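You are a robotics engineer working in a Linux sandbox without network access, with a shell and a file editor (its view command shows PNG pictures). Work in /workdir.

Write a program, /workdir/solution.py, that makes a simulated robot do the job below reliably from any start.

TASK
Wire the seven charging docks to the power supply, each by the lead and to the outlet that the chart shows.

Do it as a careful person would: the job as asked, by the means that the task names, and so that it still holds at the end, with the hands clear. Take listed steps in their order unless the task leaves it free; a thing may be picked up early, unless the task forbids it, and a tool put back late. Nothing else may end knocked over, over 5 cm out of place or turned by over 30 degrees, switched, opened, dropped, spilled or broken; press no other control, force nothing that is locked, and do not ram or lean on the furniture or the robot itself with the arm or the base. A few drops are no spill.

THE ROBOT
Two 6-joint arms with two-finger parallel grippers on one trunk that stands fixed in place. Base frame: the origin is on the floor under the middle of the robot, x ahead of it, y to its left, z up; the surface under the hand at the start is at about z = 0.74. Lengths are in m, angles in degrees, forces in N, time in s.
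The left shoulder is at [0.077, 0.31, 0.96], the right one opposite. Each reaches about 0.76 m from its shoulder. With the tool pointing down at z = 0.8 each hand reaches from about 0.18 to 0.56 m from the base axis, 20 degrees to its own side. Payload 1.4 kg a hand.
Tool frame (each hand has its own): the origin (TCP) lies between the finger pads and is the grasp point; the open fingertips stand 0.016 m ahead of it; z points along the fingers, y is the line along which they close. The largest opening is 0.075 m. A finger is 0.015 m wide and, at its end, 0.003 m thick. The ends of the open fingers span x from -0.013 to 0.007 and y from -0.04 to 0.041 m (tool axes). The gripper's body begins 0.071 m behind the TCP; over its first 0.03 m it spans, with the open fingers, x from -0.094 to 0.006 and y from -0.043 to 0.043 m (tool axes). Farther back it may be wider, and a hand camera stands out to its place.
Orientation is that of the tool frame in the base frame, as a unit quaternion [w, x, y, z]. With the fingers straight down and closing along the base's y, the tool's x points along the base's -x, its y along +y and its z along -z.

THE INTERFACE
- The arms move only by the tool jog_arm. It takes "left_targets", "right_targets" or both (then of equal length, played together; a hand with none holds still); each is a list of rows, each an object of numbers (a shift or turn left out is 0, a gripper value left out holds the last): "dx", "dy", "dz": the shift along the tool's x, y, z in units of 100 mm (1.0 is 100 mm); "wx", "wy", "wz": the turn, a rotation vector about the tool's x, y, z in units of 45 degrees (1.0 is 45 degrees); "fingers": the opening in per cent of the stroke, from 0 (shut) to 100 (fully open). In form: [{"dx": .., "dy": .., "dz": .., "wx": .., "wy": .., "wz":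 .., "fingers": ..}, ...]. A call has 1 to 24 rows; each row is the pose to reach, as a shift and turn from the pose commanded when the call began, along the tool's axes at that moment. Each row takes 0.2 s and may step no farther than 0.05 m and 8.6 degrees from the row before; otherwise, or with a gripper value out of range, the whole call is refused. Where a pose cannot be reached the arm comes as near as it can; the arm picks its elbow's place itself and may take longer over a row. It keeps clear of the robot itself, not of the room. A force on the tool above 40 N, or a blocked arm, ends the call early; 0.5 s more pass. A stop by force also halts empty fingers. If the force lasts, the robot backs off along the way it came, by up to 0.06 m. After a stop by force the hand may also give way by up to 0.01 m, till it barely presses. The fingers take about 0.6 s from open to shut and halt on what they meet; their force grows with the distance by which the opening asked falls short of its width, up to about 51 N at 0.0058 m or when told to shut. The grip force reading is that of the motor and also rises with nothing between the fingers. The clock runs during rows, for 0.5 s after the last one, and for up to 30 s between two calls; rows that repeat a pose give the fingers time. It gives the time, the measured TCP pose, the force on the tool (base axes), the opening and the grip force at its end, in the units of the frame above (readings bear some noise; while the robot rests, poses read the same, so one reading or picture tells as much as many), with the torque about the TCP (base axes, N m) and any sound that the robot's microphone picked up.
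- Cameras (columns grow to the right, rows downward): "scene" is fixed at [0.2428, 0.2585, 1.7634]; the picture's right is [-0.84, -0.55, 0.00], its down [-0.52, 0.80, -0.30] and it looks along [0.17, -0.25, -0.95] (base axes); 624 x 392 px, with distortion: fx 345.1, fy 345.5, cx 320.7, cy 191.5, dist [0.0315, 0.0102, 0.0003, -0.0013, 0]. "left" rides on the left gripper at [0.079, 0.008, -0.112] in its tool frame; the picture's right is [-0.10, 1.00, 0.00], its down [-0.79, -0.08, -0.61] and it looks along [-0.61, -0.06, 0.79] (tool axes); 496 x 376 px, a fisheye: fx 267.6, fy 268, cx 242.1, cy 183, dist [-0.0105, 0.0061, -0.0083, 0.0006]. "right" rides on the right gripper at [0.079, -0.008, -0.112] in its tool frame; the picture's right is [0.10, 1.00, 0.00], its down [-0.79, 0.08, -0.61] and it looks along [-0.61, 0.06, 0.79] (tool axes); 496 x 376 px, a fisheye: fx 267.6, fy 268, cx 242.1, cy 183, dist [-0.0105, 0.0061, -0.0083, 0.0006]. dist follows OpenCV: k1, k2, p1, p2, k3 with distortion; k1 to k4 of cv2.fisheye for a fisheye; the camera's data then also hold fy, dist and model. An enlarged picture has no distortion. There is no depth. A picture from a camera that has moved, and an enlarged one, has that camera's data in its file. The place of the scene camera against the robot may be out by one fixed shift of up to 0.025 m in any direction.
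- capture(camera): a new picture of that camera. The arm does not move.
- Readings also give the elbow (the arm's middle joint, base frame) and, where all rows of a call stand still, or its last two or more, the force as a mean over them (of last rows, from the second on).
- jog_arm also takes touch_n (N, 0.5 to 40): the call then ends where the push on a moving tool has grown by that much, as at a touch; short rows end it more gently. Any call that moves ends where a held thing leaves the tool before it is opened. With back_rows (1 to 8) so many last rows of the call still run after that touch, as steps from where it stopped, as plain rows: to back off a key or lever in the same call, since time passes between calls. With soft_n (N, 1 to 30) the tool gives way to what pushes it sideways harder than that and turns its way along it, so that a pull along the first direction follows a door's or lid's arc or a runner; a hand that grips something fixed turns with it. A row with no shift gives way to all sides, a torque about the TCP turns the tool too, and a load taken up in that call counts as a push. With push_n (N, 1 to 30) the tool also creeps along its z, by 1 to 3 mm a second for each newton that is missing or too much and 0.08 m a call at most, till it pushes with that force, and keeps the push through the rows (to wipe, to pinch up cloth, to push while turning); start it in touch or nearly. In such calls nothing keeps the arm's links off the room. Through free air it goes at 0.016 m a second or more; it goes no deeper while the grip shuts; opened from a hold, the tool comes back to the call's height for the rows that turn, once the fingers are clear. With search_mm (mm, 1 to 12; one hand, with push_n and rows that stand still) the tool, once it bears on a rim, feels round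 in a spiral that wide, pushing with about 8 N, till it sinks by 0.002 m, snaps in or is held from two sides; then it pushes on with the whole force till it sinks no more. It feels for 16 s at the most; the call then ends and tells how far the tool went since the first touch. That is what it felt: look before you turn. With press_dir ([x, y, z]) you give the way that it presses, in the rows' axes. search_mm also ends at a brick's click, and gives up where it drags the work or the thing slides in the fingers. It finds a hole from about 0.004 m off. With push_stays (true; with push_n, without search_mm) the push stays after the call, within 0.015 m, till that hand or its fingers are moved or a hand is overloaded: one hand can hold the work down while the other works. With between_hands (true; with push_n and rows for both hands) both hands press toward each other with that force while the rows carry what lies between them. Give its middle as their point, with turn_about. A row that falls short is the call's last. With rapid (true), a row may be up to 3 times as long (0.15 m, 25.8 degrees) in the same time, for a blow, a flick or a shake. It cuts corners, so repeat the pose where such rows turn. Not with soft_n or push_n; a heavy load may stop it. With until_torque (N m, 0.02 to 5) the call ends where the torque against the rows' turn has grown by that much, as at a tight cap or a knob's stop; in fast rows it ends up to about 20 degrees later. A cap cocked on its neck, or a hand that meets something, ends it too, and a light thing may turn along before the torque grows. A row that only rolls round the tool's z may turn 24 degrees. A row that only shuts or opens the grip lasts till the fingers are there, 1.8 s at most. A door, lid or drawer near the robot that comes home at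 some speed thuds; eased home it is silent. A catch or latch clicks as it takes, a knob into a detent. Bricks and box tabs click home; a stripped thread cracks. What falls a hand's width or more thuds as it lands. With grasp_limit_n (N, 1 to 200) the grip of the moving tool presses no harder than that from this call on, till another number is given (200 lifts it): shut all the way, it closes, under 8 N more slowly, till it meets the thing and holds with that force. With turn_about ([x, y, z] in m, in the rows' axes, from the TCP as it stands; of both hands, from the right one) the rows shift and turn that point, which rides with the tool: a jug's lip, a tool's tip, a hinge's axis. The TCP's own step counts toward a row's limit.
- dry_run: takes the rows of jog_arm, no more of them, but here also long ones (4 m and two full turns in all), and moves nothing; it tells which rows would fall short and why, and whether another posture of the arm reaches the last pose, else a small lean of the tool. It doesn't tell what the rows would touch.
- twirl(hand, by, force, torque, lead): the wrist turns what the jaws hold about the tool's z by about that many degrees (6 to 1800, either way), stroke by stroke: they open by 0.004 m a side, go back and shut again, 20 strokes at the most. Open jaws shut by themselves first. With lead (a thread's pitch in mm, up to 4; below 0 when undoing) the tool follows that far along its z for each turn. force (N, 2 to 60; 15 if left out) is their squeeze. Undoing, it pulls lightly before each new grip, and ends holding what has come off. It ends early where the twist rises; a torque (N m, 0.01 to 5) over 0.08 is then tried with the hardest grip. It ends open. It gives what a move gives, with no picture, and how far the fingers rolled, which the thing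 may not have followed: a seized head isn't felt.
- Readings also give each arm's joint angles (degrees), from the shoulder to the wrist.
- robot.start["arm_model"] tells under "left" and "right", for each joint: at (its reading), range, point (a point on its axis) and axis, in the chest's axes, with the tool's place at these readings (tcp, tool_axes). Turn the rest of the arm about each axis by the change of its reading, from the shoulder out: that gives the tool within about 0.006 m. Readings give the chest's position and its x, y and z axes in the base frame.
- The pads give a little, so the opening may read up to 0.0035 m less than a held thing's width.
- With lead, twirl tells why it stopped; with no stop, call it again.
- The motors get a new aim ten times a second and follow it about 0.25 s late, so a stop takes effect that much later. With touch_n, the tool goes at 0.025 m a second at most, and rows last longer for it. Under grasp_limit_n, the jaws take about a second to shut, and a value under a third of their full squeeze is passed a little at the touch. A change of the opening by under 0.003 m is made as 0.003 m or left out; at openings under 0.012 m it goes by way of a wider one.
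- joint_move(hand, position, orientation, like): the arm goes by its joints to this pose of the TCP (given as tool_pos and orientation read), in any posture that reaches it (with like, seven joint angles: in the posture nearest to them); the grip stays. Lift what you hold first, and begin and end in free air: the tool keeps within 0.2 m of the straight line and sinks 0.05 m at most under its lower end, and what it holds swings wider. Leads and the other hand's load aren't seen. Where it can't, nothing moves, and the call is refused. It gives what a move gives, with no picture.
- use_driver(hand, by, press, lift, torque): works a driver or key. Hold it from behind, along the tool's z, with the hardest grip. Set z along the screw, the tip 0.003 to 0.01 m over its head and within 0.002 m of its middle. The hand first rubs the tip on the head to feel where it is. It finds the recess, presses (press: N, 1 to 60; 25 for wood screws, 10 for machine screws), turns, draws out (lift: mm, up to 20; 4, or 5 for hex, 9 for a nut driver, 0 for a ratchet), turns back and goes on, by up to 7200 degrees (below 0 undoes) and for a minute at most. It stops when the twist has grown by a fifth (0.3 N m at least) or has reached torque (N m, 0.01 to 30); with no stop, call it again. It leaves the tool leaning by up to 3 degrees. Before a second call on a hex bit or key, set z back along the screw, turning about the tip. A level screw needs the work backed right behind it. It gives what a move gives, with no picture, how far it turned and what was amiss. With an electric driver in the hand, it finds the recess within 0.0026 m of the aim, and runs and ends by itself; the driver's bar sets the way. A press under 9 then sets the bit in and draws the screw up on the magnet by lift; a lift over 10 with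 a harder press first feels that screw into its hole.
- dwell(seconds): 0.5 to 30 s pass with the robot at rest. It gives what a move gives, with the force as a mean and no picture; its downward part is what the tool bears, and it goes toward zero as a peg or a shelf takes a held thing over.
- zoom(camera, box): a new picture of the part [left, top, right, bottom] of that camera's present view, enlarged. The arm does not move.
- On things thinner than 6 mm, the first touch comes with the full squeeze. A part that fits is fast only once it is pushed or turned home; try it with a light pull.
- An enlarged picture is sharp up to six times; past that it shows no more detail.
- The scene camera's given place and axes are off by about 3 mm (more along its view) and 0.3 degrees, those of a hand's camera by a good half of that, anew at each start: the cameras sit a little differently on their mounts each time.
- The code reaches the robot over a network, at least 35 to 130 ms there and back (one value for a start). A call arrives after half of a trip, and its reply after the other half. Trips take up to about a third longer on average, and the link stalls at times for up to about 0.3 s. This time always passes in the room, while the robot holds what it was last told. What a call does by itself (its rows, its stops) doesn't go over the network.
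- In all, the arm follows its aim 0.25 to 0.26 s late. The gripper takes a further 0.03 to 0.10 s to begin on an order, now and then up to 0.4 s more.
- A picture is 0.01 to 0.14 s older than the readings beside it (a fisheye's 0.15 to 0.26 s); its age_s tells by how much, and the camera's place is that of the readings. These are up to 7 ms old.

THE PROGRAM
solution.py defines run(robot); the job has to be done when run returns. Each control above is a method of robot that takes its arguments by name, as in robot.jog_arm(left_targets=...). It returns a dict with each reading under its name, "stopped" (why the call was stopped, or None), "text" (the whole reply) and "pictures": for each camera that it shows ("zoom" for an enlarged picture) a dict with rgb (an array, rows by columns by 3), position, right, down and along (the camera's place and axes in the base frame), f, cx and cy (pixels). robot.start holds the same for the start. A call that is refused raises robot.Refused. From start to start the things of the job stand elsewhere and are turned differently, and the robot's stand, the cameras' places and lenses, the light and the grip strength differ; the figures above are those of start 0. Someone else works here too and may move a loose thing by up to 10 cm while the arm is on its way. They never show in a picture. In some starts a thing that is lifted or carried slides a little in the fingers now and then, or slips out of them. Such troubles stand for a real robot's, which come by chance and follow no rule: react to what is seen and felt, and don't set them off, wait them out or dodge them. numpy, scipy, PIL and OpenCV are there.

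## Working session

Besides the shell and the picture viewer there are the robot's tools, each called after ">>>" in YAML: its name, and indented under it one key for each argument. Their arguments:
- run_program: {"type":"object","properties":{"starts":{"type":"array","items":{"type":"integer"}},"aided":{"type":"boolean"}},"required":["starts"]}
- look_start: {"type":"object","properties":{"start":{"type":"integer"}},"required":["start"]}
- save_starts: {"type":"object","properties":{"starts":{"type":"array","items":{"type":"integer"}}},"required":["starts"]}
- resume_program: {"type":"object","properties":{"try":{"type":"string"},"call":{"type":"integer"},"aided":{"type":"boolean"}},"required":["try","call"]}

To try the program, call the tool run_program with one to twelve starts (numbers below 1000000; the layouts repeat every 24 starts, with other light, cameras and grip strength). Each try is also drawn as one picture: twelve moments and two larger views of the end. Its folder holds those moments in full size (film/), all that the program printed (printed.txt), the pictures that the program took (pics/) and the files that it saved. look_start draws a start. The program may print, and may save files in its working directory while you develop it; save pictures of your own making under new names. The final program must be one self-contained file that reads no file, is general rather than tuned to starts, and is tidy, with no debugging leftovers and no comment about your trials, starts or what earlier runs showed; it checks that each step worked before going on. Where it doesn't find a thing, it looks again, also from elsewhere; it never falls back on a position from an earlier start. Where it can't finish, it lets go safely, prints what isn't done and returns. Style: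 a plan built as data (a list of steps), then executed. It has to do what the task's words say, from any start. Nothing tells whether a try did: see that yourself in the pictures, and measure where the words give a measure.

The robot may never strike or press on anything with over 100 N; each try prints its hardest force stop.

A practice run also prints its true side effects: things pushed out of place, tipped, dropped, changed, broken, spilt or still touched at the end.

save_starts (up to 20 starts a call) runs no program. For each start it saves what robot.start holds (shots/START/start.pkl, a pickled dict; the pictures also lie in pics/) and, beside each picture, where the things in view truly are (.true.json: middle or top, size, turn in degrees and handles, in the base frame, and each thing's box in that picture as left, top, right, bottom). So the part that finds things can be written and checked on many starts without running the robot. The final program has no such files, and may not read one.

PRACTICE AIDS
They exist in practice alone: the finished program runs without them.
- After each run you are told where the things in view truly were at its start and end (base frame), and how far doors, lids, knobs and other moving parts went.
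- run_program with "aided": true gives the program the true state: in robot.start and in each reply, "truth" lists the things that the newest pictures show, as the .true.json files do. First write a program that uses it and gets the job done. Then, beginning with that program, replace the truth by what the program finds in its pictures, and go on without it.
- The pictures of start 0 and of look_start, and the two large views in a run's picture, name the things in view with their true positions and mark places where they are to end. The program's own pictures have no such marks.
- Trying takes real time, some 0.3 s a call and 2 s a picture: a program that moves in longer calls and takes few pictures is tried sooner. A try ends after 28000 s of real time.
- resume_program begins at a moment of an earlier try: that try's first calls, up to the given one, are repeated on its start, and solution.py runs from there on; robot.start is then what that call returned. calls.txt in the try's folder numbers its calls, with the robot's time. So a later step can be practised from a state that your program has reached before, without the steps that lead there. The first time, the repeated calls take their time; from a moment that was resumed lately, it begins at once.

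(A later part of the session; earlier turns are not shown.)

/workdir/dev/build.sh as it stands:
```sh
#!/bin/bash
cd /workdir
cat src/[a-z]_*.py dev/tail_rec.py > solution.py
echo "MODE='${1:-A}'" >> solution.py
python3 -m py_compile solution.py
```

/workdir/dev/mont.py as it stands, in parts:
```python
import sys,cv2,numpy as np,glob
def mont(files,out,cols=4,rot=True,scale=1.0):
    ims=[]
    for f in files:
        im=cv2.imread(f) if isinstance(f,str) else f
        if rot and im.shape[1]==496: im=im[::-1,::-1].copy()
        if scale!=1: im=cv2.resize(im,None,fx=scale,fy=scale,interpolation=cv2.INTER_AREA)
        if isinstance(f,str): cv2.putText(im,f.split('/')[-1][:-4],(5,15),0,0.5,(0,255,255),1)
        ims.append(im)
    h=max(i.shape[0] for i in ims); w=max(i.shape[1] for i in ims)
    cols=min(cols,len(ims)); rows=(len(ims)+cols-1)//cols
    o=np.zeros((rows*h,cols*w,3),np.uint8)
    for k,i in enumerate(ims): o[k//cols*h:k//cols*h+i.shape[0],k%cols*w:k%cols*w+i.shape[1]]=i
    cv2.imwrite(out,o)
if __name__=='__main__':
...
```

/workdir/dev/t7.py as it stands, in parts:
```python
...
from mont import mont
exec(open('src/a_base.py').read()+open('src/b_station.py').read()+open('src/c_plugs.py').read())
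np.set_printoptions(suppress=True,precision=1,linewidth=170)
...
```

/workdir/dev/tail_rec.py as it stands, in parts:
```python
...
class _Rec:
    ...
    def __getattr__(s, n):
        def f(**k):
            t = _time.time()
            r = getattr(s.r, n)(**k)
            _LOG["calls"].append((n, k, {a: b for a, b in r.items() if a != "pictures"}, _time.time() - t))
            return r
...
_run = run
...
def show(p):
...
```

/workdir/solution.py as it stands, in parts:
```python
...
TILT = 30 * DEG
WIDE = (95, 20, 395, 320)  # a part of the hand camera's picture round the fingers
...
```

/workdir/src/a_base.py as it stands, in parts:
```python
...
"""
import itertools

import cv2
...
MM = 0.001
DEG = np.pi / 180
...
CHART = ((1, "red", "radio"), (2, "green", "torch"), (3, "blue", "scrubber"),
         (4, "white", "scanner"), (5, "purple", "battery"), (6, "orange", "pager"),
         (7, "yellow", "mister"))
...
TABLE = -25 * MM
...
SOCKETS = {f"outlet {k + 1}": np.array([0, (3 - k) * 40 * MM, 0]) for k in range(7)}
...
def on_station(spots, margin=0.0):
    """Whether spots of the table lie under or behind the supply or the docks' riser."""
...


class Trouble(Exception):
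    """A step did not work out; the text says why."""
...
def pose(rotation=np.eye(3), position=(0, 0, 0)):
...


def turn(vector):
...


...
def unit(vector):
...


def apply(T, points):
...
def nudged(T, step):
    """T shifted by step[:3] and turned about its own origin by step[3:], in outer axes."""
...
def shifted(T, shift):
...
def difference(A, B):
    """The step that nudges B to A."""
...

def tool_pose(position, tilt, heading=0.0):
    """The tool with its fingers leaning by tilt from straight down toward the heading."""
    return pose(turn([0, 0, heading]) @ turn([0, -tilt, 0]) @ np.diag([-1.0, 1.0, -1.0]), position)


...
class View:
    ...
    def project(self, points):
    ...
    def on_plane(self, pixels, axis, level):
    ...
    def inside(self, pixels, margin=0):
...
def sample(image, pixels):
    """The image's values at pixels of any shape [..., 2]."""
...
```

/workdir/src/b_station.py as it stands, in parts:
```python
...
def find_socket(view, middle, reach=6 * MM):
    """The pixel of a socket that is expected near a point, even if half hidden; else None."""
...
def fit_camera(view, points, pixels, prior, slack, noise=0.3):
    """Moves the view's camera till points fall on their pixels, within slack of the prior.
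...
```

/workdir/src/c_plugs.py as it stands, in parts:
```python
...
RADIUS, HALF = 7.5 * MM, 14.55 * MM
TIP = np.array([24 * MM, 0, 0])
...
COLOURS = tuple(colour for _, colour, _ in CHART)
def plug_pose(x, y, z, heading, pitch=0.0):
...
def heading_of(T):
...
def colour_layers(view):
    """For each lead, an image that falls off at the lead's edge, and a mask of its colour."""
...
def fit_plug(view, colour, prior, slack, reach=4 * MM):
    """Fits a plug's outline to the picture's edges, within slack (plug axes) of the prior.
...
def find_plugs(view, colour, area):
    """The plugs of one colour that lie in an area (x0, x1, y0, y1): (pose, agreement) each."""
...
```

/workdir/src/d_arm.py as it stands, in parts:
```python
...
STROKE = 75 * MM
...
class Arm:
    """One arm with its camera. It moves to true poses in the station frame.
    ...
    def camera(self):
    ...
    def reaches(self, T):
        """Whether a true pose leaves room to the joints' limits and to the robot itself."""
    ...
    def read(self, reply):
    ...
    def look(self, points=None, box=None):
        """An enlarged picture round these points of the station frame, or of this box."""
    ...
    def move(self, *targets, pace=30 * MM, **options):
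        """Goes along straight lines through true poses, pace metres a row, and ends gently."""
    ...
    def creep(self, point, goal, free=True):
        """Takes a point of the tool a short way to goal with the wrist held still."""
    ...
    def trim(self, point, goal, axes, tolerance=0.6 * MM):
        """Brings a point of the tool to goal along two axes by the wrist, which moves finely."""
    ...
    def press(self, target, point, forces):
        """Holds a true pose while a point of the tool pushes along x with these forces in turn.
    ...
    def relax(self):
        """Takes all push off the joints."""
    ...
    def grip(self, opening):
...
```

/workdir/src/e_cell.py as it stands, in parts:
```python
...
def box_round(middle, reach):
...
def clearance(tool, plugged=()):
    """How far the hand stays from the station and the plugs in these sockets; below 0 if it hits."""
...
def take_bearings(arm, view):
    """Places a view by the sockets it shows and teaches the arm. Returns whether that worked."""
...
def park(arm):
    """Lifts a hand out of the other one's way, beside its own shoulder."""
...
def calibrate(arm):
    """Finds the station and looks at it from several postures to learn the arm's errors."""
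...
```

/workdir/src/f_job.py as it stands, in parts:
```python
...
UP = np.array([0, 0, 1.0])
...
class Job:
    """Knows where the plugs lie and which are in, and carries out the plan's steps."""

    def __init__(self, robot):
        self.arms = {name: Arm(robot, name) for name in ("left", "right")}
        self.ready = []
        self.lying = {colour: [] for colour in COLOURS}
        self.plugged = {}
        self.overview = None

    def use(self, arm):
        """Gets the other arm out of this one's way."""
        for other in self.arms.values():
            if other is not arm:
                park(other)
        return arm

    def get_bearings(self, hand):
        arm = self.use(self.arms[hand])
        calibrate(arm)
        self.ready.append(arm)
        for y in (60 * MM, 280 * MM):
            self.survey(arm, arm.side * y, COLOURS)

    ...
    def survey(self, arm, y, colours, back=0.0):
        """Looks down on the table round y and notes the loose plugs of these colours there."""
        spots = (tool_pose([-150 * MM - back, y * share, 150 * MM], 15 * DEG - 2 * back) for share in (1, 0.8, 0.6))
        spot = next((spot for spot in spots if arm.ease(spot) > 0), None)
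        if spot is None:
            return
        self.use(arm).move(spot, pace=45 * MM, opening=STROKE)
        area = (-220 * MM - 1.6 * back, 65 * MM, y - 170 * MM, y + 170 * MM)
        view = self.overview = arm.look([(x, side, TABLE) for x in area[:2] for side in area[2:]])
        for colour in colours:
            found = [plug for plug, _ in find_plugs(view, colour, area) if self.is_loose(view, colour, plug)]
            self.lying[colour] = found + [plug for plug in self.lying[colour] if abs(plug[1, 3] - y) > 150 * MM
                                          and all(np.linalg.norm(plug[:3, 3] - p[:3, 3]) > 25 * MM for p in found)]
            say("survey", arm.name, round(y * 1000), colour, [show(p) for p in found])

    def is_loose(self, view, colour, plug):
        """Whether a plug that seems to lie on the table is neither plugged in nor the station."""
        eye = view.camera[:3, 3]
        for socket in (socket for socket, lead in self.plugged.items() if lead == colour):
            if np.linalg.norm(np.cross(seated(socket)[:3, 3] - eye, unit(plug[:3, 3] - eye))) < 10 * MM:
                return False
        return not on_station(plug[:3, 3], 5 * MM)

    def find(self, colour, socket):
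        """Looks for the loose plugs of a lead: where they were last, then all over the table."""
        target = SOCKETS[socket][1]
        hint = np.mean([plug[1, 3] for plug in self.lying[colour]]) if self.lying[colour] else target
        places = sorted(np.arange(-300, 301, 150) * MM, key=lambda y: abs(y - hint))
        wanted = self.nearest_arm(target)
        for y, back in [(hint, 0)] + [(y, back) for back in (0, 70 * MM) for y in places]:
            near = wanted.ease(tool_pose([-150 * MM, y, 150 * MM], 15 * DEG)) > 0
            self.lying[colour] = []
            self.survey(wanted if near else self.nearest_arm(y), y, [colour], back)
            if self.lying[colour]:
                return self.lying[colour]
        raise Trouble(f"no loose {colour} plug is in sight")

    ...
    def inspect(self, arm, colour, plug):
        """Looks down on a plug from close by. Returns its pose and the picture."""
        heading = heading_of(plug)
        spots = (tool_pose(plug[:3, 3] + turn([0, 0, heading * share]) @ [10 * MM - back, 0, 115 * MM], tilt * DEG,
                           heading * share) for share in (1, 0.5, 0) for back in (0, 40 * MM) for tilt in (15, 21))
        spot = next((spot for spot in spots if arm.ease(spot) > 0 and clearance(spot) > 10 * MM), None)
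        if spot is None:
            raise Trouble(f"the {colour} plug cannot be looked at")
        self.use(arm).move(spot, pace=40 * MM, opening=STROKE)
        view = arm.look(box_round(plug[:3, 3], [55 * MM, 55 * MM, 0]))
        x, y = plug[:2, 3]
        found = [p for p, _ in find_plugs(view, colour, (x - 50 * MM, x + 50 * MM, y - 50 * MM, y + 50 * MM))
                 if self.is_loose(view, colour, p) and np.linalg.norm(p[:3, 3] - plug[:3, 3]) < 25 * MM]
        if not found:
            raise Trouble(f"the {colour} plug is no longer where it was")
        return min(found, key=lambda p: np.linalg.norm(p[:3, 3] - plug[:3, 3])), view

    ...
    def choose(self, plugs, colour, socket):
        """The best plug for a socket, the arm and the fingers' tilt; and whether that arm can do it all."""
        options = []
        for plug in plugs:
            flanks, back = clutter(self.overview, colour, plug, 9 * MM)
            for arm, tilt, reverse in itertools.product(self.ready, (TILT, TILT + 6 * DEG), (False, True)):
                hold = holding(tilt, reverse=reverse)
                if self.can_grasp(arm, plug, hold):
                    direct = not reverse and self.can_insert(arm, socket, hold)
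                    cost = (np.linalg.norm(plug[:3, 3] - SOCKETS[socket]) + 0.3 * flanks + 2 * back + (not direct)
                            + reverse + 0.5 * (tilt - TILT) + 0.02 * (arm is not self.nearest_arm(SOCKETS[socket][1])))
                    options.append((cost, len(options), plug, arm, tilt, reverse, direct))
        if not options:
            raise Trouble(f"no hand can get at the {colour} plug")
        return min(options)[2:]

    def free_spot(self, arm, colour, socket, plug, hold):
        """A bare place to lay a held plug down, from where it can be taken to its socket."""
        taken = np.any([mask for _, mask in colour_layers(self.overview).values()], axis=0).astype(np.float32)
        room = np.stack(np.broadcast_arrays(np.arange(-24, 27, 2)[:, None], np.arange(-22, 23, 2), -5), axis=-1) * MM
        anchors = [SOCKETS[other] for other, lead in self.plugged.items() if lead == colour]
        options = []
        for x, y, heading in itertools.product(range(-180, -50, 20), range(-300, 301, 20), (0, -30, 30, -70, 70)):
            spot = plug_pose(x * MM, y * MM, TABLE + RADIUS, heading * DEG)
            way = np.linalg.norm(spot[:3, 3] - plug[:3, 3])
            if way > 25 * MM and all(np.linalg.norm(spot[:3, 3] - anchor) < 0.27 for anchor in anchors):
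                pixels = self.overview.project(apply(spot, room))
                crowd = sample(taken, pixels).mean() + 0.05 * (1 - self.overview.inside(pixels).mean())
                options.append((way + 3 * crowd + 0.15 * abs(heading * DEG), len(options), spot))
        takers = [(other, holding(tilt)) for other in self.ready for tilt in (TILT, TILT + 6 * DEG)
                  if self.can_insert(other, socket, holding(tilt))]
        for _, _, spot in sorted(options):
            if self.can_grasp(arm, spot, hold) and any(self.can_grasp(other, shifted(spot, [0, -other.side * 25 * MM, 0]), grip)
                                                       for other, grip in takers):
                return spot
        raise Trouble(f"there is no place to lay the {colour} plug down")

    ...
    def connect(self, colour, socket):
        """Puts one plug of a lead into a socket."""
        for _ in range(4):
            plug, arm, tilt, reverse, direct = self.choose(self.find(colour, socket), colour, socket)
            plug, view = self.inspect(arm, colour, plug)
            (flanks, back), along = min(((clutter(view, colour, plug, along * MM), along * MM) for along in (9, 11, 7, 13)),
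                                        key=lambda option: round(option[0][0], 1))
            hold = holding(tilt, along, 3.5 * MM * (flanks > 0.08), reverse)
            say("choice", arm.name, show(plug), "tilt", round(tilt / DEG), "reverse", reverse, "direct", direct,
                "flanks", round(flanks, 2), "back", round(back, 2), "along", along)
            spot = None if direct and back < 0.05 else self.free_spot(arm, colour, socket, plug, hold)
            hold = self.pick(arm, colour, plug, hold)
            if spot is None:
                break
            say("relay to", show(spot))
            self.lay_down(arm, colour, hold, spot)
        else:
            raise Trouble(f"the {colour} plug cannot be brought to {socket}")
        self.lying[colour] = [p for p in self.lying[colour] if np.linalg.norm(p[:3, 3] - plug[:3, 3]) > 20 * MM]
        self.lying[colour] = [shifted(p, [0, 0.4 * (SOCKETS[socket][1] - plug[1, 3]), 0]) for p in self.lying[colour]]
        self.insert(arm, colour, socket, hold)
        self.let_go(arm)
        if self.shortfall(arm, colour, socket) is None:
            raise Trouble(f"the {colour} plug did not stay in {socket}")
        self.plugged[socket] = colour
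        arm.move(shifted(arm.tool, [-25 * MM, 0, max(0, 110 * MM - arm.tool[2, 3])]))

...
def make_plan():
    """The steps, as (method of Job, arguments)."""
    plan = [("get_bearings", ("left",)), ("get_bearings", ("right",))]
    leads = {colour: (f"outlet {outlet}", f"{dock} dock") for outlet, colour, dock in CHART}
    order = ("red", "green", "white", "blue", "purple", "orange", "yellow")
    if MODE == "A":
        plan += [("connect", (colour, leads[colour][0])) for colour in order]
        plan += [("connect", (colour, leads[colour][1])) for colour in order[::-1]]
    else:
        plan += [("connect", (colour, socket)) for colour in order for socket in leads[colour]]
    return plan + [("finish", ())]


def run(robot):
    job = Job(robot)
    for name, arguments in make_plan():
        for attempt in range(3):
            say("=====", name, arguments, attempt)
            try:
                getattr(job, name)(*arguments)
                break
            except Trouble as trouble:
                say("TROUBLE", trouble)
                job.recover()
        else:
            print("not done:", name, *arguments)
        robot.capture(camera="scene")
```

```bash
cd /workdir; cat > src/f_hand.py <<'E'
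# ------------------------------------------------------------------------- handling one plug

OPENING = 22 * MM
GRIPPED = (12 * MM, 14.4 * MM)  # the opening that is read with a plug's body alone in the fingers
CARRY = 80 * MM  # the height at which a plug clears the station's sockets and the other leads
AT_REST = np.r_[4 * MM, 4 * MM, 1.5 * MM, 1e-6, 3 * DEG, 3 * DEG]  # slack of a plug seen before
IN_HAND = np.r_[4 * MM, 2 * MM, 1.5 * MM, 1e-6, 6 * DEG, 2 * DEG]  # slack of a held plug


def holding(tilt=TILT, behind=4 * MM, shallower=0.0, reverse=False):
    """The pose of a held plug in the tool frame, with the fingertips behind its middle."""
    plug = plug_pose(behind + 16 * MM * np.sin(tilt), 0, -12 * MM - shallower, np.pi * reverse)
    return np.linalg.inv(tool_pose([0, 0, 0], tilt)) @ plug


def seated(socket, short=0.0):
    """The pose of a plug in a socket, or this far short of it."""
    return pose(position=SOCKETS[socket] - [HALF + short, 0, 0])


def tool_for(plug, hold):
    return plug @ np.linalg.inv(hold)


def share_taken(view, colours, plug, xs, ys, z):
    """The share of a level patch (in mm, in a plug's frame) where leads of these colours show."""
    mask = np.any([colour_layers(view)[colour][1] for colour in colours], axis=0).astype(np.float32)
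    patch = np.stack(np.broadcast_arrays(np.asarray(xs)[:, None], ys, z), axis=-1) * MM
    return sample(mask, view.project(apply(plug, patch))).mean()


def covered(view, colour, plug):
    """The share of a plug's back that other leads lie over."""
    others = [other for other in COLOURS if other != colour]
    return share_taken(view, others, plug, np.arange(-12, 14), np.arange(-5, 6), 6)


def grasp(arm, colour, plug, hold, sight=UP):
    """Comes down on a plug and closes on it. Returns its pose in the hand.

    The plug may lie higher than was thought, along the line of sight on which it was seen.
    """
    arm.move(shifted(tool_for(plug, hold), UP * 75 * MM), shifted(tool_for(plug, hold), UP * 30 * MM), opening=OPENING)
    view = arm.look(box_round(plug[:3, 3] + UP * 5 * MM, [30 * MM, 28 * MM, 17 * MM]))
    fits = [fit_plug(view, colour, shifted(plug, sight / sight[2] * rise * MM), AT_REST, 5 * MM) for rise in (0, 6, 12)]
    say("hover", *[show(p) + " %.2f" % a for p, a in fits])
    plug, agreement = max(fits, key=lambda fit: fit[1] - 0.01 * fit[0][2, 3] / MM)
    if agreement < 0.4:
        raise Trouble(f"the {colour} plug is no longer where it was")
    cradle, middle = hold[:3, 3], plug[:3, 3]
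    arm.move(shifted(tool_for(plug, hold), UP * 12 * MM), pace=10 * MM)
    arm.trim(cradle, middle, plug[:3, :2].T, 1 * MM)
    arm.creep(cradle, middle, free=False)
    say("down", (apply(arm.tool, cradle) - middle) * 1000)
    arm.grip(0)
    if arm.width > GRIPPED[1]:
        say("too wide", arm.width)
        arm.grip(OPENING - 2 * MM)
        arm.creep(cradle, middle + UP * 3.5 * MM, free=False)
        arm.grip(0)
    say("grip", arm.width)
    if arm.width < GRIPPED[0]:
        raise Trouble(f"the fingers missed the {colour} plug")
    slip = (np.linalg.inv(plug) @ arm.tool @ hold)[:3, 3]
    return hold @ pose(position=-slip * [1, 0, 1])


def check_hold(arm, colour, hold, also=()):
    """Measures how the plug sits in the fingers. Returns that and the picture."""
    if arm.width < GRIPPED[0]:
        raise Trouble(f"the {colour} plug slipped out of the fingers")
    view = arm.look(np.vstack([apply(arm.tool @ hold, box_round([0, 0, 0], [20 * MM, 16 * MM, 14 * MM])), *also]))
    plug, agreement = fit_plug(view, colour, arm.tool @ hold, IN_HAND)
    say("held", show(tool_pose([0, 0, 0], TILT) @ np.linalg.inv(arm.tool) @ plug), round(agreement, 2), "expected", show(tool_pose([0, 0, 0], TILT) @ hold), "cover %.2f" % covered(view, colour, plug), "w", arm.width)
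    if agreement < 0.35:
        raise Trouble(f"the {colour} plug sits badly in the fingers")
    return np.linalg.inv(arm.tool) @ plug, view


def carry(arm, colour, hold, goal, height):
    """Takes the held plug over to goal at this height, in stages, feeling for a snagged lead."""
    start, end = (shifted(plug, UP * max(0, height - plug[2, 3])) for plug in (arm.tool @ hold, goal))
    gap = difference(end, start)
    count = int(np.linalg.norm(gap[:3]) / (70 * MM)) + 1
    for plug in [nudged(start, gap * k / count) for k in range(count + 1)] + [goal]:
        before = arm.tool
        if np.linalg.norm(difference(plug, before @ hold)[:3]) > 8 * MM:
            arm.move(tool_for(plug, hold), pace=25 * MM)
            say("  carry", show(arm.tool @ hold), "strain %.1f" % (arm.strain / DEG))
        if arm.width < GRIPPED[0]:
            raise Trouble(f"the {colour} plug slipped out of the fingers")
        if arm.strain > 5 * DEG:
            arm.move(before, free=False)
            raise Trouble(f"the {colour} lead is snagged")


def let_go(arm):
    """Opens the fingers a little and lifts them clear."""
    arm.relax()
    arm.grip(OPENING)
    arm.move(shifted(arm.tool, UP * 25 * MM - arm.tool[:3, 2] * 15 * MM), pace=12 * MM, free=False)
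    withdraw(arm)


def withdraw(arm):
    """Lifts a hand above the leads."""
    rise = UP * (115 * MM - arm.tool[2, 3])
    if rise[2] > 10 * MM:
        spots = [shifted(arm.tool, rise - [back * MM, 0, 0]) for back in (25, 0, 60, 100)]
        arm.move(next(filter(arm.reaches, spots), spots[0]))


def lay_down(arm, colour, hold, spot):
    far = np.linalg.norm(difference(spot, arm.tool @ hold)[:2]) > 80 * MM
    carry(arm, colour, hold, shifted(spot, UP * 12 * MM), 50 * MM if far else 10 * MM)
    arm.creep(hold[:3, 3], spot[:3, 3] + UP * 1 * MM, free=False)
    let_go(arm)


def push(arm, hold, mouth, depth, forces):
    """Pushes the held plug along the socket's axis. Returns how far its tip is from the mouth."""
    tip = apply(hold, TIP)
    arm.press(tool_for(pose(position=mouth - TIP + [depth, 0, 0]), hold), tip, forces)
    say("  push", forces, (apply(arm.tool, tip) - mouth) * 1000, arm.sounds)
    return apply(arm.tool, tip) - mouth


def push_home(arm, hold, mouth):
    """Pushes ever harder while the plug stays on the socket's axis. Returns whether it snapped in."""
    for depth, forces, deepest in ((8 * MM, (4, 4), 16 * MM), (11 * MM, (8, 12, 15, 18, 20, 20), 20 * MM),
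                                   (12 * MM, (12, 18, 23, 26, 26), 22 * MM)):
        off = push(arm, hold, mouth, depth, forces)
        if "snap" in arm.sounds:
            return True
        if off[0] > deepest or np.abs(off[1:]).max() > 4.5 * MM or arm.width < GRIPPED[0]:
            break
    return False


def insert(arm, colour, socket, hold):
    """Lines the held plug up with the socket by sight and pushes it in till it snaps."""
    mouth, across = SOCKETS[socket], np.eye(3)[1:]

    def line_up():
        arm.move(tool_for(seated(socket, 32 * MM), hold), tool_for(seated(socket, 22 * MM), hold), pace=8 * MM)

    carry(arm, colour, hold, seated(socket, 42 * MM), CARRY)
    line_up()
    take_bearings(arm, arm.look(box=WIDE))
    for aside in np.array([(0, 0, 0), (0, 0, -1.5), (0, 0, 1.5), (0, 2, 0), (0, -2, 0), (0, 0, -3)]) * MM:
        hold, view = check_hold(arm, colour, hold, box_round(mouth, [0, 10 * MM, 10 * MM]))
        if np.linalg.norm(difference(arm.tool @ hold, seated(socket))[4:]) > 2.5 * DEG:
            line_up()
            hold, view = check_hold(arm, colour, hold, box_round(mouth, [0, 10 * MM, 10 * MM]))
        pixel = find_socket(view, mouth)
        goal = (mouth if pixel is None else view.on_plane(pixel, 0, mouth[0])) + aside
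        tip = apply(hold, TIP)
        say("socket", pixel is not None, (goal - mouth) * 1000, "tip", (apply(arm.tool, tip) - goal) * 1000, "bias", arm.bias / DEG)
        arm.trim(tip, goal, across, 1.5 * MM)
        arm.creep(tip, goal - [3 * MM, 0, 0])
        arm.trim(tip, goal, across)
        say("near", (apply(arm.tool, tip) - goal) * 1000)
        if np.abs(across @ (apply(arm.tool, tip) - goal)).max() < 2 * MM:
            arm.sounds = ""
            arm.creep(tip, goal + [7 * MM, 0, 0], free=False)
            say("poke", (apply(arm.tool, tip) - goal) * 1000)
            if push_home(arm, hold, goal):
                return
            if push(arm, hold, goal, -10 * MM, (0, 0))[0] > 0 and arm.width > GRIPPED[0]:
                push(arm, hold, goal, 12 * MM, (10, 18, 24, 28, 32, 32))
                return
        line_up()
    raise Trouble(f"the {colour} plug does not go into {socket}")


def free_hand(arm):
    """Lays down whatever a hand holds after a step went wrong, and lifts it."""
    x, _, z = arm.tool[:3, 3]
    if 2 * MM < arm.width < OPENING - 2 * MM and z > 5 * MM:
        back = shifted(arm.tool, [min(0, -80 * MM - x), 0, 0])
        with contextlib.suppress(Trouble):
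            arm.move(back, shifted(back, UP * (TABLE + 24 * MM - z)), pace=15 * MM, free=False)
    with contextlib.suppress(Trouble):
        if arm.width < OPENING - 2 * MM or z < 20 * MM:
            let_go(arm)
        withdraw(arm)


E
rm src/f_job.py; cat > src/g_job.py <<'E'
# ------------------------------------------------------------------------------------ the job

LEADS = {socket: colour for outlet, colour, dock in CHART for socket in (f"outlet {outlet}", f"{dock} dock")}


class Job:
    """Knows where the plugs lie and which are in, and carries out the plan's steps."""

    def __init__(self, robot):
        self.arms = {name: Arm(robot, name) for name in ("left", "right")}
        self.arms["left"].partner, self.arms["right"].partner = self.arms["right"], self.arms["left"]
        self.ready = []
        self.lying = {colour: [] for colour in COLOURS}
        self.plugged = set()
        self.spares = []  # places of plugs that wait for their dock
        self.tried = []  # places where the fingers have been before
        self.overview = None

    def use(self, arm):
        """Gets the other arm out of this one's way."""
        park(arm.partner)
        return arm

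    def nearest_arm(self, y):
        if not self.ready:
            raise Trouble("neither hand has found the station")
        return min(self.ready, key=lambda arm: abs(apply(arm.base, [0, arm.side * 0.31, 0])[1] - y))

    # Finding plugs.

    def survey(self, y, colours, back=0.0, arm=None):
        """Looks down on the table round y and notes the loose plugs of these colours there."""
        spots = [(hand, tool_pose([-150 * MM - back, y * share, 150 * MM], 15 * DEG - 2 * back))
                 for share in (1, 0.8, 0.6) for hand in (arm, self.nearest_arm(y)) if hand]
        arm, spot = next(((hand, spot) for hand, spot in spots if hand.reaches(spot)), (None, None))
        if arm is None:
            return []
        self.use(arm).move(spot, pace=45 * MM, opening=STROKE)
        area = (-220 * MM - 1.6 * back, 65 * MM, max(y - 170 * MM, -0.42), min(y + 170 * MM, 0.42))
        view = self.overview = arm.look([(x, side, TABLE) for x in area[:2] for side in area[2:]])
        seen = []
        for colour in colours:
            found = [plug for plug, _ in find_plugs(view, colour, area) if self.is_loose(view, colour, plug)]
            self.lying[colour] = found + [plug for plug in self.lying[colour] if abs(plug[1, 3] - y) > 150 * MM
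                                          and all(distance(plug, other) > 25 * MM for other in found)]
            seen += [(colour, plug) for plug in found]
        say("survey", arm.name, round(y * 1000), *[c + show(p) for c, p in seen])
        return seen

    def is_loose(self, view, colour, plug):
        """Whether a plug that seems to lie on the table is neither plugged in nor the station."""
        eye = view.camera[:3, 3]
        for socket in (socket for socket in self.plugged if LEADS[socket] == colour):
            if np.linalg.norm(np.cross(seated(socket)[:3, 3] - eye, unit(plug[:3, 3] - eye))) < 10 * MM:
                return False
        return not on_station(plug[:3, 3], 5 * MM)

    def find(self, colour, toward):
        """Looks for the loose plugs of a lead: where they were last, then all over the table."""
        known = [plug for plug in self.lying[colour] if not self.is_spare(plug)] or self.lying[colour]
        hint = np.mean([plug[1, 3] for plug in known]) if known else toward
        places = sorted(np.arange(-300, 301, 150) * MM, key=lambda y: abs(y - hint))
        for y, back in [(hint, 0)] + [(y, back) for back in (0, 70 * MM) for y in places]:
            seen = self.survey(y, [colour], back, self.nearest_arm(toward))
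            if seen:
                return [plug for _, plug in seen]
        raise Trouble(f"no loose {colour} plug is in sight")

    def is_spare(self, plug):
        return any(distance(plug, spare) < 50 * MM for spare in self.spares)

    def inspect(self, arm, colour, plug):
        """Looks down on a plug from close by. Returns the loose plugs there and the picture."""
        heading = (heading_of(plug) + np.pi / 2) % np.pi - np.pi / 2
        spots = (tool_pose(plug[:3, 3] + turn([0, 0, heading * share]) @ [10 * MM - back, 0, 125 * MM], tilt * DEG,
                           heading * share) for share in (1, 0.5, 0) for back in (0, 40 * MM) for tilt in (15, 22, 5))
        spot = next((spot for spot in spots if clearance(spot, self.plugged) > 10 * MM and arm.reaches(spot)), None)
        if spot is None:
            raise Trouble(f"the {colour} plug cannot be looked at")
        self.use(arm).move(spot, pace=40 * MM, opening=STROKE)
        view = arm.look(box_round(plug[:3, 3], [60 * MM, 60 * MM, 0]))
        x, y = plug[:2, 3]
        found = [other for other, _ in find_plugs(view, colour, (x - 50 * MM, x + 50 * MM, y - 50 * MM, y + 50 * MM))
                 if self.is_loose(view, colour, other)]
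        if not found:
            raise Trouble(f"the {colour} plug is no longer where it was")
        return found, view

    # Choosing how to take a plug and where to put it.

    def can_grasp(self, arm, plug, hold):
        tools = [shifted(tool_for(plug, hold), UP * rise * MM) for rise in (0, 75, 20, 40)]
        return all(clearance(tool, self.plugged) > 1 * MM for tool in tools) and all(map(arm.reaches, tools[:2]))

    def can_insert(self, arm, socket, hold):
        tool = tool_for(seated(socket), hold)
        return clearance(tool) > 6 * MM and arm.reaches(tool) and arm.reaches(shifted(tool, [-42 * MM, 0, 40 * MM]))

    def choose(self, plugs, view, colour, toward, socket):
        """The best plug, arm and hold, and whether they serve for the socket without a change of grip."""
        options = []
        for plug, behind, reverse in itertools.product(plugs, (4, 1, 7, 9, -3, -7), (False, True)):
            xs = (np.arange(-10, 7) - behind) * (1 - 2 * reverse)
            flanks = max(share_taken(view, COLOURS, plug, xs, side * np.arange(9.5, 15), -5) for side in (-1, 1))
            fixed = (np.linalg.norm(plug[:3, 3] - toward) + 0.5 * covered(view, colour, plug) + reverse
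                     + 0.002 * abs(behind - 4) + self.is_spare(plug))
            for arm, tilt, shallow in itertools.product(self.ready, (30, 36, 22, 43, 12, 3), (False, True)):
                hold = holding(tilt * DEG, behind * MM, 3.5 * MM * shallow, reverse)
                gaps = np.array([distance(tool_for(plug, hold), other) for other in self.tried])
                cost = (fixed + (0.012 + 0.15 * flanks if shallow else 0.3 * flanks) + 0.003 * abs(tilt - 30)
                        + 0.02 * (arm is not self.nearest_arm(toward[1]))
                        + 0.03 * np.sum(np.exp(-(gaps / (3 * MM)) ** 2) + np.exp(-(gaps / (20 * MM)) ** 2)))
                options.append((cost + 0.3, len(options), plug, arm, hold, False))
                if socket and not reverse and tilt > 20:
                    options.append((cost, len(options), plug, arm, hold, True))
        for _, _, plug, arm, hold, direct in sorted(options):
            if self.can_grasp(arm, plug, hold) and (not direct or self.can_insert(arm, socket, hold)):
                return plug, arm, hold, direct
        raise Trouble(f"no hand can get at the {colour} plug")

    def free_spot(self, arm, colour, plug, hold, wish, view, socket=None):
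        """A bare place near wish for a held plug, from where it can be taken to its socket."""
        taken = np.any([mask for _, mask in colour_layers(view).values()], axis=0).astype(np.float32)
        room = np.stack(np.broadcast_arrays(np.arange(-20, 27, 3)[:, None], np.arange(-18, 19, 2), 0), axis=-1) * MM
        lanes = np.array([SOCKETS[other][1] for other in SOCKETS if other not in self.plugged and LEADS[other] != colour])
        options = []
        for x, y, heading in itertools.product(range(-150, -45, 15), range(-300, 301, 10), (0, -30, 30, -60, 60, -90, 90)):
            spot = plug_pose(x * MM, y * MM, TABLE + RADIUS, heading * DEG)
            if distance(spot, plug) > 18 * MM:
                pixels = view.project(apply(spot, room))
                crowd = sample(taken, pixels).mean() + 0.1 * (1 - view.inside(pixels).mean())
                options.append((np.linalg.norm(spot[:2, 3] - wish[:2]) + 0.6 * crowd + 0.06 * abs(heading * DEG)
                                + 0.025 * np.exp(-((lanes - y * MM) / (14 * MM)) ** 2).max(initial=0), len(options), spot))
        takers = [(other, holding(tilt * DEG)) for other in self.ready for tilt in (30, 36, 22)
                  if socket is None or self.can_insert(other, socket, holding(tilt * DEG))]
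        fallback = None
        for _, _, spot in sorted(options)[:1500]:
            if self.can_grasp(arm, spot, hold):
                if any(self.can_grasp(other, shifted(spot, [0, -other.side * 20 * MM, 0]), grip) for other, grip in takers):
                    return spot
                fallback = spot if fallback is None else fallback
        if fallback is None:
            raise Trouble(f"there is no place to lay the {colour} plug down")
        return fallback

    def take(self, colour, plugs, toward, socket=None):
        """Picks up one of these plugs.

        Returns the arm, the hold, where the plug lay, and whether it can go straight to the socket.
        """
        plug, arm, _, _ = self.choose(plugs, self.overview, colour, toward, socket)
        plugs, view = self.inspect(arm, colour, plug)
        plug, arm, hold, direct = self.choose(plugs, view, colour, toward, socket)
        say("choice", arm.name, show(plug), "hold", show(tool_pose([0, 0, 0], TILT) @ hold), "direct", direct, "cover %.2f" % covered(view, colour, plug))
        self.tried.append(tool_for(plug, hold))
        hold = grasp(self.use(arm), colour, plug, hold, view.camera[:3, 3] - plug[:3, 3])
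        arm.move(shifted(arm.tool, UP * 30 * MM), pace=10 * MM)
        hold, view = check_hold(arm, colour, hold)
        self.lying[colour] = [other for other in self.lying[colour] if distance(other, plug) > 20 * MM]
        alone = arm.width < GRIPPED[1] and covered(view, colour, arm.tool @ hold) < 0.06
        return arm, hold, plug, alone, direct

    def put(self, arm, colour, hold, spot):
        say("put", colour, show(spot))
        self.lying[colour].append(spot)
        lay_down(arm, colour, hold, spot)

    # The steps of the plan.

    def get_bearings(self, hand):
        """Learns where the station is for one hand, and where the plugs lie on its side."""
        arm = self.use(self.arms[hand])
        calibrate(arm)
        if arm not in self.ready:
            self.ready.append(arm)
        for y in (60 * MM, 280 * MM):
            self.survey(arm.side * y, COLOURS, arm=arm)

    def set_aside(self, colour, y):
        """Lays one plug of a lead down near y, to wait there for its dock."""
        wish = np.array([-60 * MM, y, TABLE])
        for _ in range(4):
            self.survey(y, [])
            there = self.overview
            arm, hold, plug, alone, _ = self.take(colour, self.find(colour, y), wish)
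            spot = (self.free_spot(arm, colour, plug, hold, wish, there) if alone else
                    self.free_spot(arm, colour, plug, hold, plug[:3, 3], self.overview))
            self.put(arm, colour, hold, spot)
            if abs(spot[1, 3] - y) < 70 * MM:
                self.spares.append(spot)
                return
        raise Trouble(f"the {colour} plug cannot be set aside")

    def make_room(self, socket):
        """Draws back other leads' plugs that could not be reached once this socket is in use."""
        face, side, _ = SOCKETS[socket]
        limit, width = (-62 * MM, 28 * MM) if face == 0 else (-15 * MM, 42 * MM)
        others = [colour for colour in COLOURS if colour != LEADS[socket] and not self.is_wired(colour)]
        for _ in range(4):
            if not any(abs(plug[1, 3] - side) < 100 * MM for colour in others for plug in self.lying[colour]):
                return
            near = [(colour, plug) for colour, plug in self.survey(side, others)
                    if plug[0, 3] > limit and abs(plug[1, 3] - side) < width]
            if not near:
                return
            colour, plug = near[0]
            arm, hold, plug, _, _ = self.take(colour, [plug], plug[:3, 3])
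            wish = np.array([limit - 30 * MM, plug[1, 3], TABLE])
            self.put(arm, colour, hold, self.free_spot(arm, colour, plug, hold, wish, self.overview))

    def is_wired(self, colour):
        return sum(LEADS[socket] == colour for socket in self.plugged) == 2

    def connect(self, socket):
        """Puts a loose plug of the right lead into a socket."""
        colour, mouth = LEADS[socket], SOCKETS[socket]
        for relays in range(5):
            arm, hold, plug, alone, direct = self.take(colour, self.find(colour, mouth[1]), mouth, socket)
            if direct and (alone or relays > 2 and arm.width < GRIPPED[1]):
                break
            self.put(arm, colour, hold, self.free_spot(arm, colour, plug, hold, plug[:3, 3], self.overview, socket))
        else:
            raise Trouble(f"the {colour} plug cannot be brought to {socket}")
        insert(arm, colour, socket, hold)
        self.plugged.add(socket)
        self.tried.clear()
        let_go(arm)

    def shortfalls(self):
        """How far each plug stands out of its socket, as seen from above; None where it is gone."""
        readings, empty = {socket: [] for socket in self.plugged}, set()
        for y in np.array([200, 70, -70, -200]) * MM:
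            arm = self.use(self.nearest_arm(y))
            spots = [tool_pose([x * MM, y, 203 * MM], tilt * DEG) for x in (-5, -35, -65) for tilt in (15, 22)]
            arm.move(next(filter(arm.reaches, spots), spots[-1]), pace=45 * MM, opening=STROKE)
            view = arm.look(box_round([20 * MM, y, 27 * MM], [60 * MM, 150 * MM, 35 * MM]))
            near = [socket for socket in self.plugged if abs(SOCKETS[socket][1] - y) < 135 * MM]
            for socket, short in standing_out(view, near).items():
                if short is not None:
                    readings[socket].append(short)
                elif find_socket(view, SOCKETS[socket]) is not None:
                    empty.add(socket)
        say("shortfalls", {s: np.round(np.array(r) * 1000, 1).tolist() for s, r in sorted(readings.items())}, empty)
        return {socket: np.mean(shorts) if shorts else None if socket in empty else 0.0
                for socket, shorts in readings.items()}

    def reseat(self, socket, short):
        """Grips a plug that has crept out of its socket and pushes it home again."""
        options = [(arm, holding(tilt * DEG)) for tilt in (30, 36, 22) for arm in self.ready]
        arm, hold = next(((arm, hold) for arm, hold in options if self.can_insert(arm, socket, hold)), options[0])
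        self.use(arm).move(shifted(tool_for(seated(socket), hold), [-30 * MM, 0, 110 * MM]), pace=40 * MM)
        hold = grasp(arm, LEADS[socket], seated(socket, short), hold)
        arm.sounds = ""
        push_home(arm, hold, SOCKETS[socket])
        let_go(arm)

    def check_all(self):
        """Looks at every socket, and mends what is not right."""
        for _ in range(4):
            shorts = self.shortfalls()
            self.plugged -= {socket for socket, short in shorts.items() if short is None}
            faults = [socket for socket in SOCKETS if socket not in self.plugged or shorts[socket] > 2 * MM]
            if not faults:
                return
            for socket in faults:
                if socket in self.plugged:
                    self.attempt("reseat", socket, shorts[socket])
                else:
                    self.attempt("connect", socket)
        raise Trouble("these may not be right: " + ", ".join(faults))

    def finish(self):
        for arm in self.arms.values():
            park(arm)

    def attempt(self, name, *arguments):
        """Carries out a step. If it goes wrong, frees the hands and returns why."""
        say("=====", name, arguments)
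        try:
            getattr(self, name)(*arguments)
        except (Trouble, self.arms["left"].robot.Refused) as trouble:
            say("TROUBLE", trouble)
            for arm in self.ready:
                free_hand(arm)
            return str(trouble)
        return None


def standing_out(view, sockets):
    """How far the plugs in these sockets stand out, measured against each other; None if unseen."""
    slack = np.r_[6 * MM, 4 * MM, 0.3 * MM, 1e-6, 2 * DEG, 2 * DEG]
    fits = {socket: fit_plug(view, LEADS[socket], seated(socket), slack, 6 * MM) for socket in sockets}
    seen = [socket for socket in sockets if fits[socket][1] > 0.45]
    shorts = dict.fromkeys(sockets)
    if seen:
        homes = np.array([seated(socket)[:3, 3] for socket in seen])
        pixels = view.project([fits[socket][0][:3, 3] for socket in seen])
        fit_camera(view, homes, pixels, view.camera, np.r_[[2 * MM] * 3, [0.4 * DEG] * 3], 0.6)
        for socket, home, pixel in zip(seen, homes, pixels):
            shorts[socket] = home[0] - view.on_plane(pixel, 2, home[2])[0]
    return shorts


def make_plan():
    """The steps, each as the name of one of Job's methods and its arguments."""
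    ends = {colour: (f"outlet {outlet}", f"{dock} dock") for outlet, colour, dock in CHART}
    plan = [("get_bearings", "left"), ("get_bearings", "right")]
    order = {"P": "yellow:a yellow:0 red:0 red:1 green:0 green:1 white:0 white:1 blue:0 blue:1 orange:0 yellow:1 purple:0 purple:1 orange:1",
             "R": "yellow:a yellow:0 green:0 green:a white:0 blue:0 blue:1 red:0 red:1 green:1 white:1 purple:0 purple:1 orange:0 orange:1 yellow:1"}[MODE]
    for colour, end in (word.split(":") for word in order.split()):
        if end == "a":
            plan.append(("set_aside", colour, {"yellow": -150 * MM, "green": 100 * MM}[colour]))
        else:
            plan += [("make_room", ends[colour][int(end)]), ("connect", ends[colour][int(end)])]
    return plan + [("check_all",), ("finish",)]


def run(robot):
    job = Job(robot)
    for step in make_plan():
        for _ in range({"check_all": 1, "make_room": 2}.get(step[0], 4)):
            trouble = job.attempt(*step)
            if trouble is None:
                break
        else:
            print("not done:", *step, "-", trouble)
E
python3 - <<'E'
s=open('src/a_base.py').read()
s=s.replace("import itertools\n","import contextlib\nimport itertools\n")
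s=s.replace('''def tool_pose(''','''def distance(A, B):
    return np.linalg.norm(A[:3, 3] - B[:3, 3])


def tool_pose(''')
open('src/a_base.py','w').write(s)
E
cat > dev/sim0.py <<'E'
exec(open('/workdir/dev/off.py').read())
import time
def say(*a): print(*a)
class R: start=pickle.load(open('shots/0/start.pkl','rb'))
job=Job(R)
for a in job.arms.values():
    a.errors[:3]=-np.array([0.495,-0.02,0.765]); job.ready.append(a)
for t in (22,30,36,43):
    print(t,[ (s[:4]+s[-1], ''.join(a.name[0] for a in job.ready if job.can_insert(a,s,holding(t*DEG)))) for s in SOCKETS])
for b in (-3,1,4,7): print(b,[round(1000*clearance(tool_for(seated(s),holding(t*DEG,b*MM))),1) for s in ('outlet 4','mister dock') for t in (22,30,36)])
t=time.time()
for x in (40,0,-50,-100,-130,-160,-190,-220):
    print(x,' '.join('%5s'%''.join(a.name[0]+str(next((k for k,t in enumerate((30,36,22,43,12,3)) if job.can_grasp(a,plug_pose(x*MM,y*MM,TABLE+RADIUS,0),holding(t*DEG))),'-')) for a in job.ready) for y in range(360,-361,-60)))
print(time.time()-t)
E
python3 dev/sim0.py
```

```text
22 [('outl1', ''), ('outl2', ''), ('outl3', ''), ('outl4', ''), ('outl5', ''), ('outl6', ''), ('outl7', ''), ('torck', 'l'), ('radik', 'l'), ('scank', 'l'), ('scruk', 'r'), ('mistk', 'r'), ('battk', 'r'), ('pagek', 'r')]
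30 [('outl1', 'lr'), ('outl2', 'lr'), ('outl3', 'lr'), ('outl4', 'lr'), ('outl5', 'lr'), ('outl6', 'lr'), ('outl7', 'r'), ('torck', 'l'), ('radik', 'l'), ('scank', 'l'), ('scruk', 'lr'), ('mistk', 'r'), ('battk', 'r'), ('pagek', 'r')]
36 [('outl1', 'lr'), ('outl2', 'lr'), ('outl3', 'lr'), ('outl4', 'lr'), ('outl5', 'lr'), ('outl6', 'lr'), ('outl7', 'lr'), ('torck', 'l'), ('radik', 'l'), ('scank', 'l'), ('scruk', 'lr'), ('mistk', 'r'), ('battk', 'r'), ('pagek', 'r')]
43 [('outl1', 'lr'), ('outl2', 'lr'), ('outl3', 'lr'), ('outl4', 'lr'), ('outl5', 'lr'), ('outl6', 'lr'), ('outl7', 'lr'), ('torck', 'l'), ('radik', 'l'), ('scank', 'lr'), ('scruk', 'lr'), ('mistk', 'r'), ('battk', 'r'), ('pagek', 'r')]
-3 [np.float64(1.8), np.float64(4.1), np.float64(5.9), np.float64(-0.0), np.float64(4.1), np.float64(5.9)]
1 [np.float64(2.5), np.float64(6.2), np.float64(9.0), np.float64(4.0), np.float64(8.1), np.float64(9.9)]
4 [np.float64(5.5), np.float64(9.2), np.float64(12.0), np.float64(7.0), np.float64(9.9), np.float64(12.0)]
7 [np.float64(8.5), np.float64(12.2), np.float64(15.0), np.float64(8.0), np.float64(12.2), np.float64(15.0)]
40  l0r-  l0r-  l0r-  l-r-  l-r-  l-r-  l-r-  l-r-  l-r-  l-r-  l-r0  l-r0  l-r0
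0  l0r-  l0r-  l0r-  l0r-  l-r-  l-r-  l-r-  l-r-  l-r-  l-r0  l-r0  l-r0  l-r0
-50  l0r-  l0r-  l0r-  l0r3  l0r0  l0r0  l0r0  l0r0  l1r0  l-r0  l-r0  l-r0  l-r0
-100  l0r-  l0r-  l0r-  l0r0  l0r0  l0r0  l0r0  l0r0  l0r0  l-r0  l-r0  l-r0  l-r0
-130  l0r-  l0r-  l0r-  l0r0  l0r0  l0r0  l0r0  l0r0  l0r0  l3r0  l-r0  l-r0  l-r0
-160  l2r-  l2r-  l2r-  l2r2  l2r2  l2r2  l2r2  l2r2  l2r2  l-r2  l-r2  l-r2  l-r2
-190  l5r-  l5r-  l5r-  l5r-  l5r5  l5r5  l5r5  l5r5  l5r5  l-r5  l-r5  l-r5  l-r5
-220  l-r-  l-r-  l-r-  l-r-  l-r-  l-r-  l-r-  l-r-  l-r-  l-r-  l-r-  l-r-  l-r-
5.004568576812744
```

```bash
cd /workdir; python3 - <<'E'
s=open('src/g_job.py').read()
s=s.replace('''        tool = tool_for(seated(socket), hold)
        return clearance(tool) > 6 * MM and arm.reaches(tool) and arm.reaches(shifted(tool, [-42 * MM, 0, 40 * MM]))
''','''        tool = tool_for(seated(socket), hold)
        above = shifted(tool, [-42 * MM, 0, CARRY - SOCKETS[socket][2]])
        return clearance(tool) > 6 * MM and arm.reaches(tool) and arm.reaches(above)
''')
open('src/g_job.py','w').write(s)
s=open('dev/tail_rec.py').read()
s=s.replace('''    t = _time.time()
    try:
        _run(''','''    global MODE
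    MODE = MODE[int(round(robot.start["left_tool_pos"][0] * 1e4)) % len(MODE)]
    print("MODE", MODE)
    t = _time.time()
    try:
        _run(''')
open('dev/tail_rec.py','w').write(s)
E
python3 dev/sim0.py | head -4; dev/build.sh PR; python3 - <<'E'
import pickle
print([(s,'PR'[int(round(pickle.load(open(f'/workdir/shots/{s}/start.pkl','rb'))['left_tool_pos'][0]*1e4))%2]) for s in range(24)])
E
python3 -m pyflakes solution.py 2>/dev/null | head
```

```text
22 [('outl1', ''), ('outl2', ''), ('outl3', ''), ('outl4', ''), ('outl5', ''), ('outl6', ''), ('outl7', ''), ('torck', 'l'), ('radik', 'l'), ('scank', 'l'), ('scruk', 'r'), ('mistk', 'r'), ('battk', 'r'), ('pagek', 'r')]
30 [('outl1', 'lr'), ('outl2', 'lr'), ('outl3', 'lr'), ('outl4', 'lr'), ('outl5', 'lr'), ('outl6', 'lr'), ('outl7', 'r'), ('torck', 'l'), ('radik', 'l'), ('scank', 'l'), ('scruk', 'lr'), ('mistk', 'r'), ('battk', 'r'), ('pagek', 'r')]
36 [('outl1', 'lr'), ('outl2', 'lr'), ('outl3', 'lr'), ('outl4', 'lr'), ('outl5', 'lr'), ('outl6', 'lr'), ('outl7', 'lr'), ('torck', 'l'), ('radik', 'l'), ('scank', 'l'), ('scruk', 'lr'), ('mistk', 'r'), ('battk', 'r'), ('pagek', 'r')]
43 [('outl1', 'lr'), ('outl2', 'lr'), ('outl3', 'lr'), ('outl4', 'lr'), ('outl5', 'lr'), ('outl6', 'lr'), ('outl7', 'lr'), ('torck', 'l'), ('radik', 'l'), ('scank', 'lr'), ('scruk', 'lr'), ('mistk', 'r'), ('battk', 'r'), ('pagek', 'r')]
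[(0, 'R'), (1, 'R'), (2, 'P'), (3, 'P'), (4, 'R'), (5, 'R'), (6, 'R'), (7, 'R'), (8, 'P'), (9, 'P'), (10, 'P'), (11, 'R'), (12, 'P'), (13, 'P'), (14, 'R'), (15, 'R'), (16, 'P'), (17, 'R'), (18, 'R'), (19, 'P'), (20, 'R'), (21, 'R'), (22, 'P'), (23, 'P')]
```

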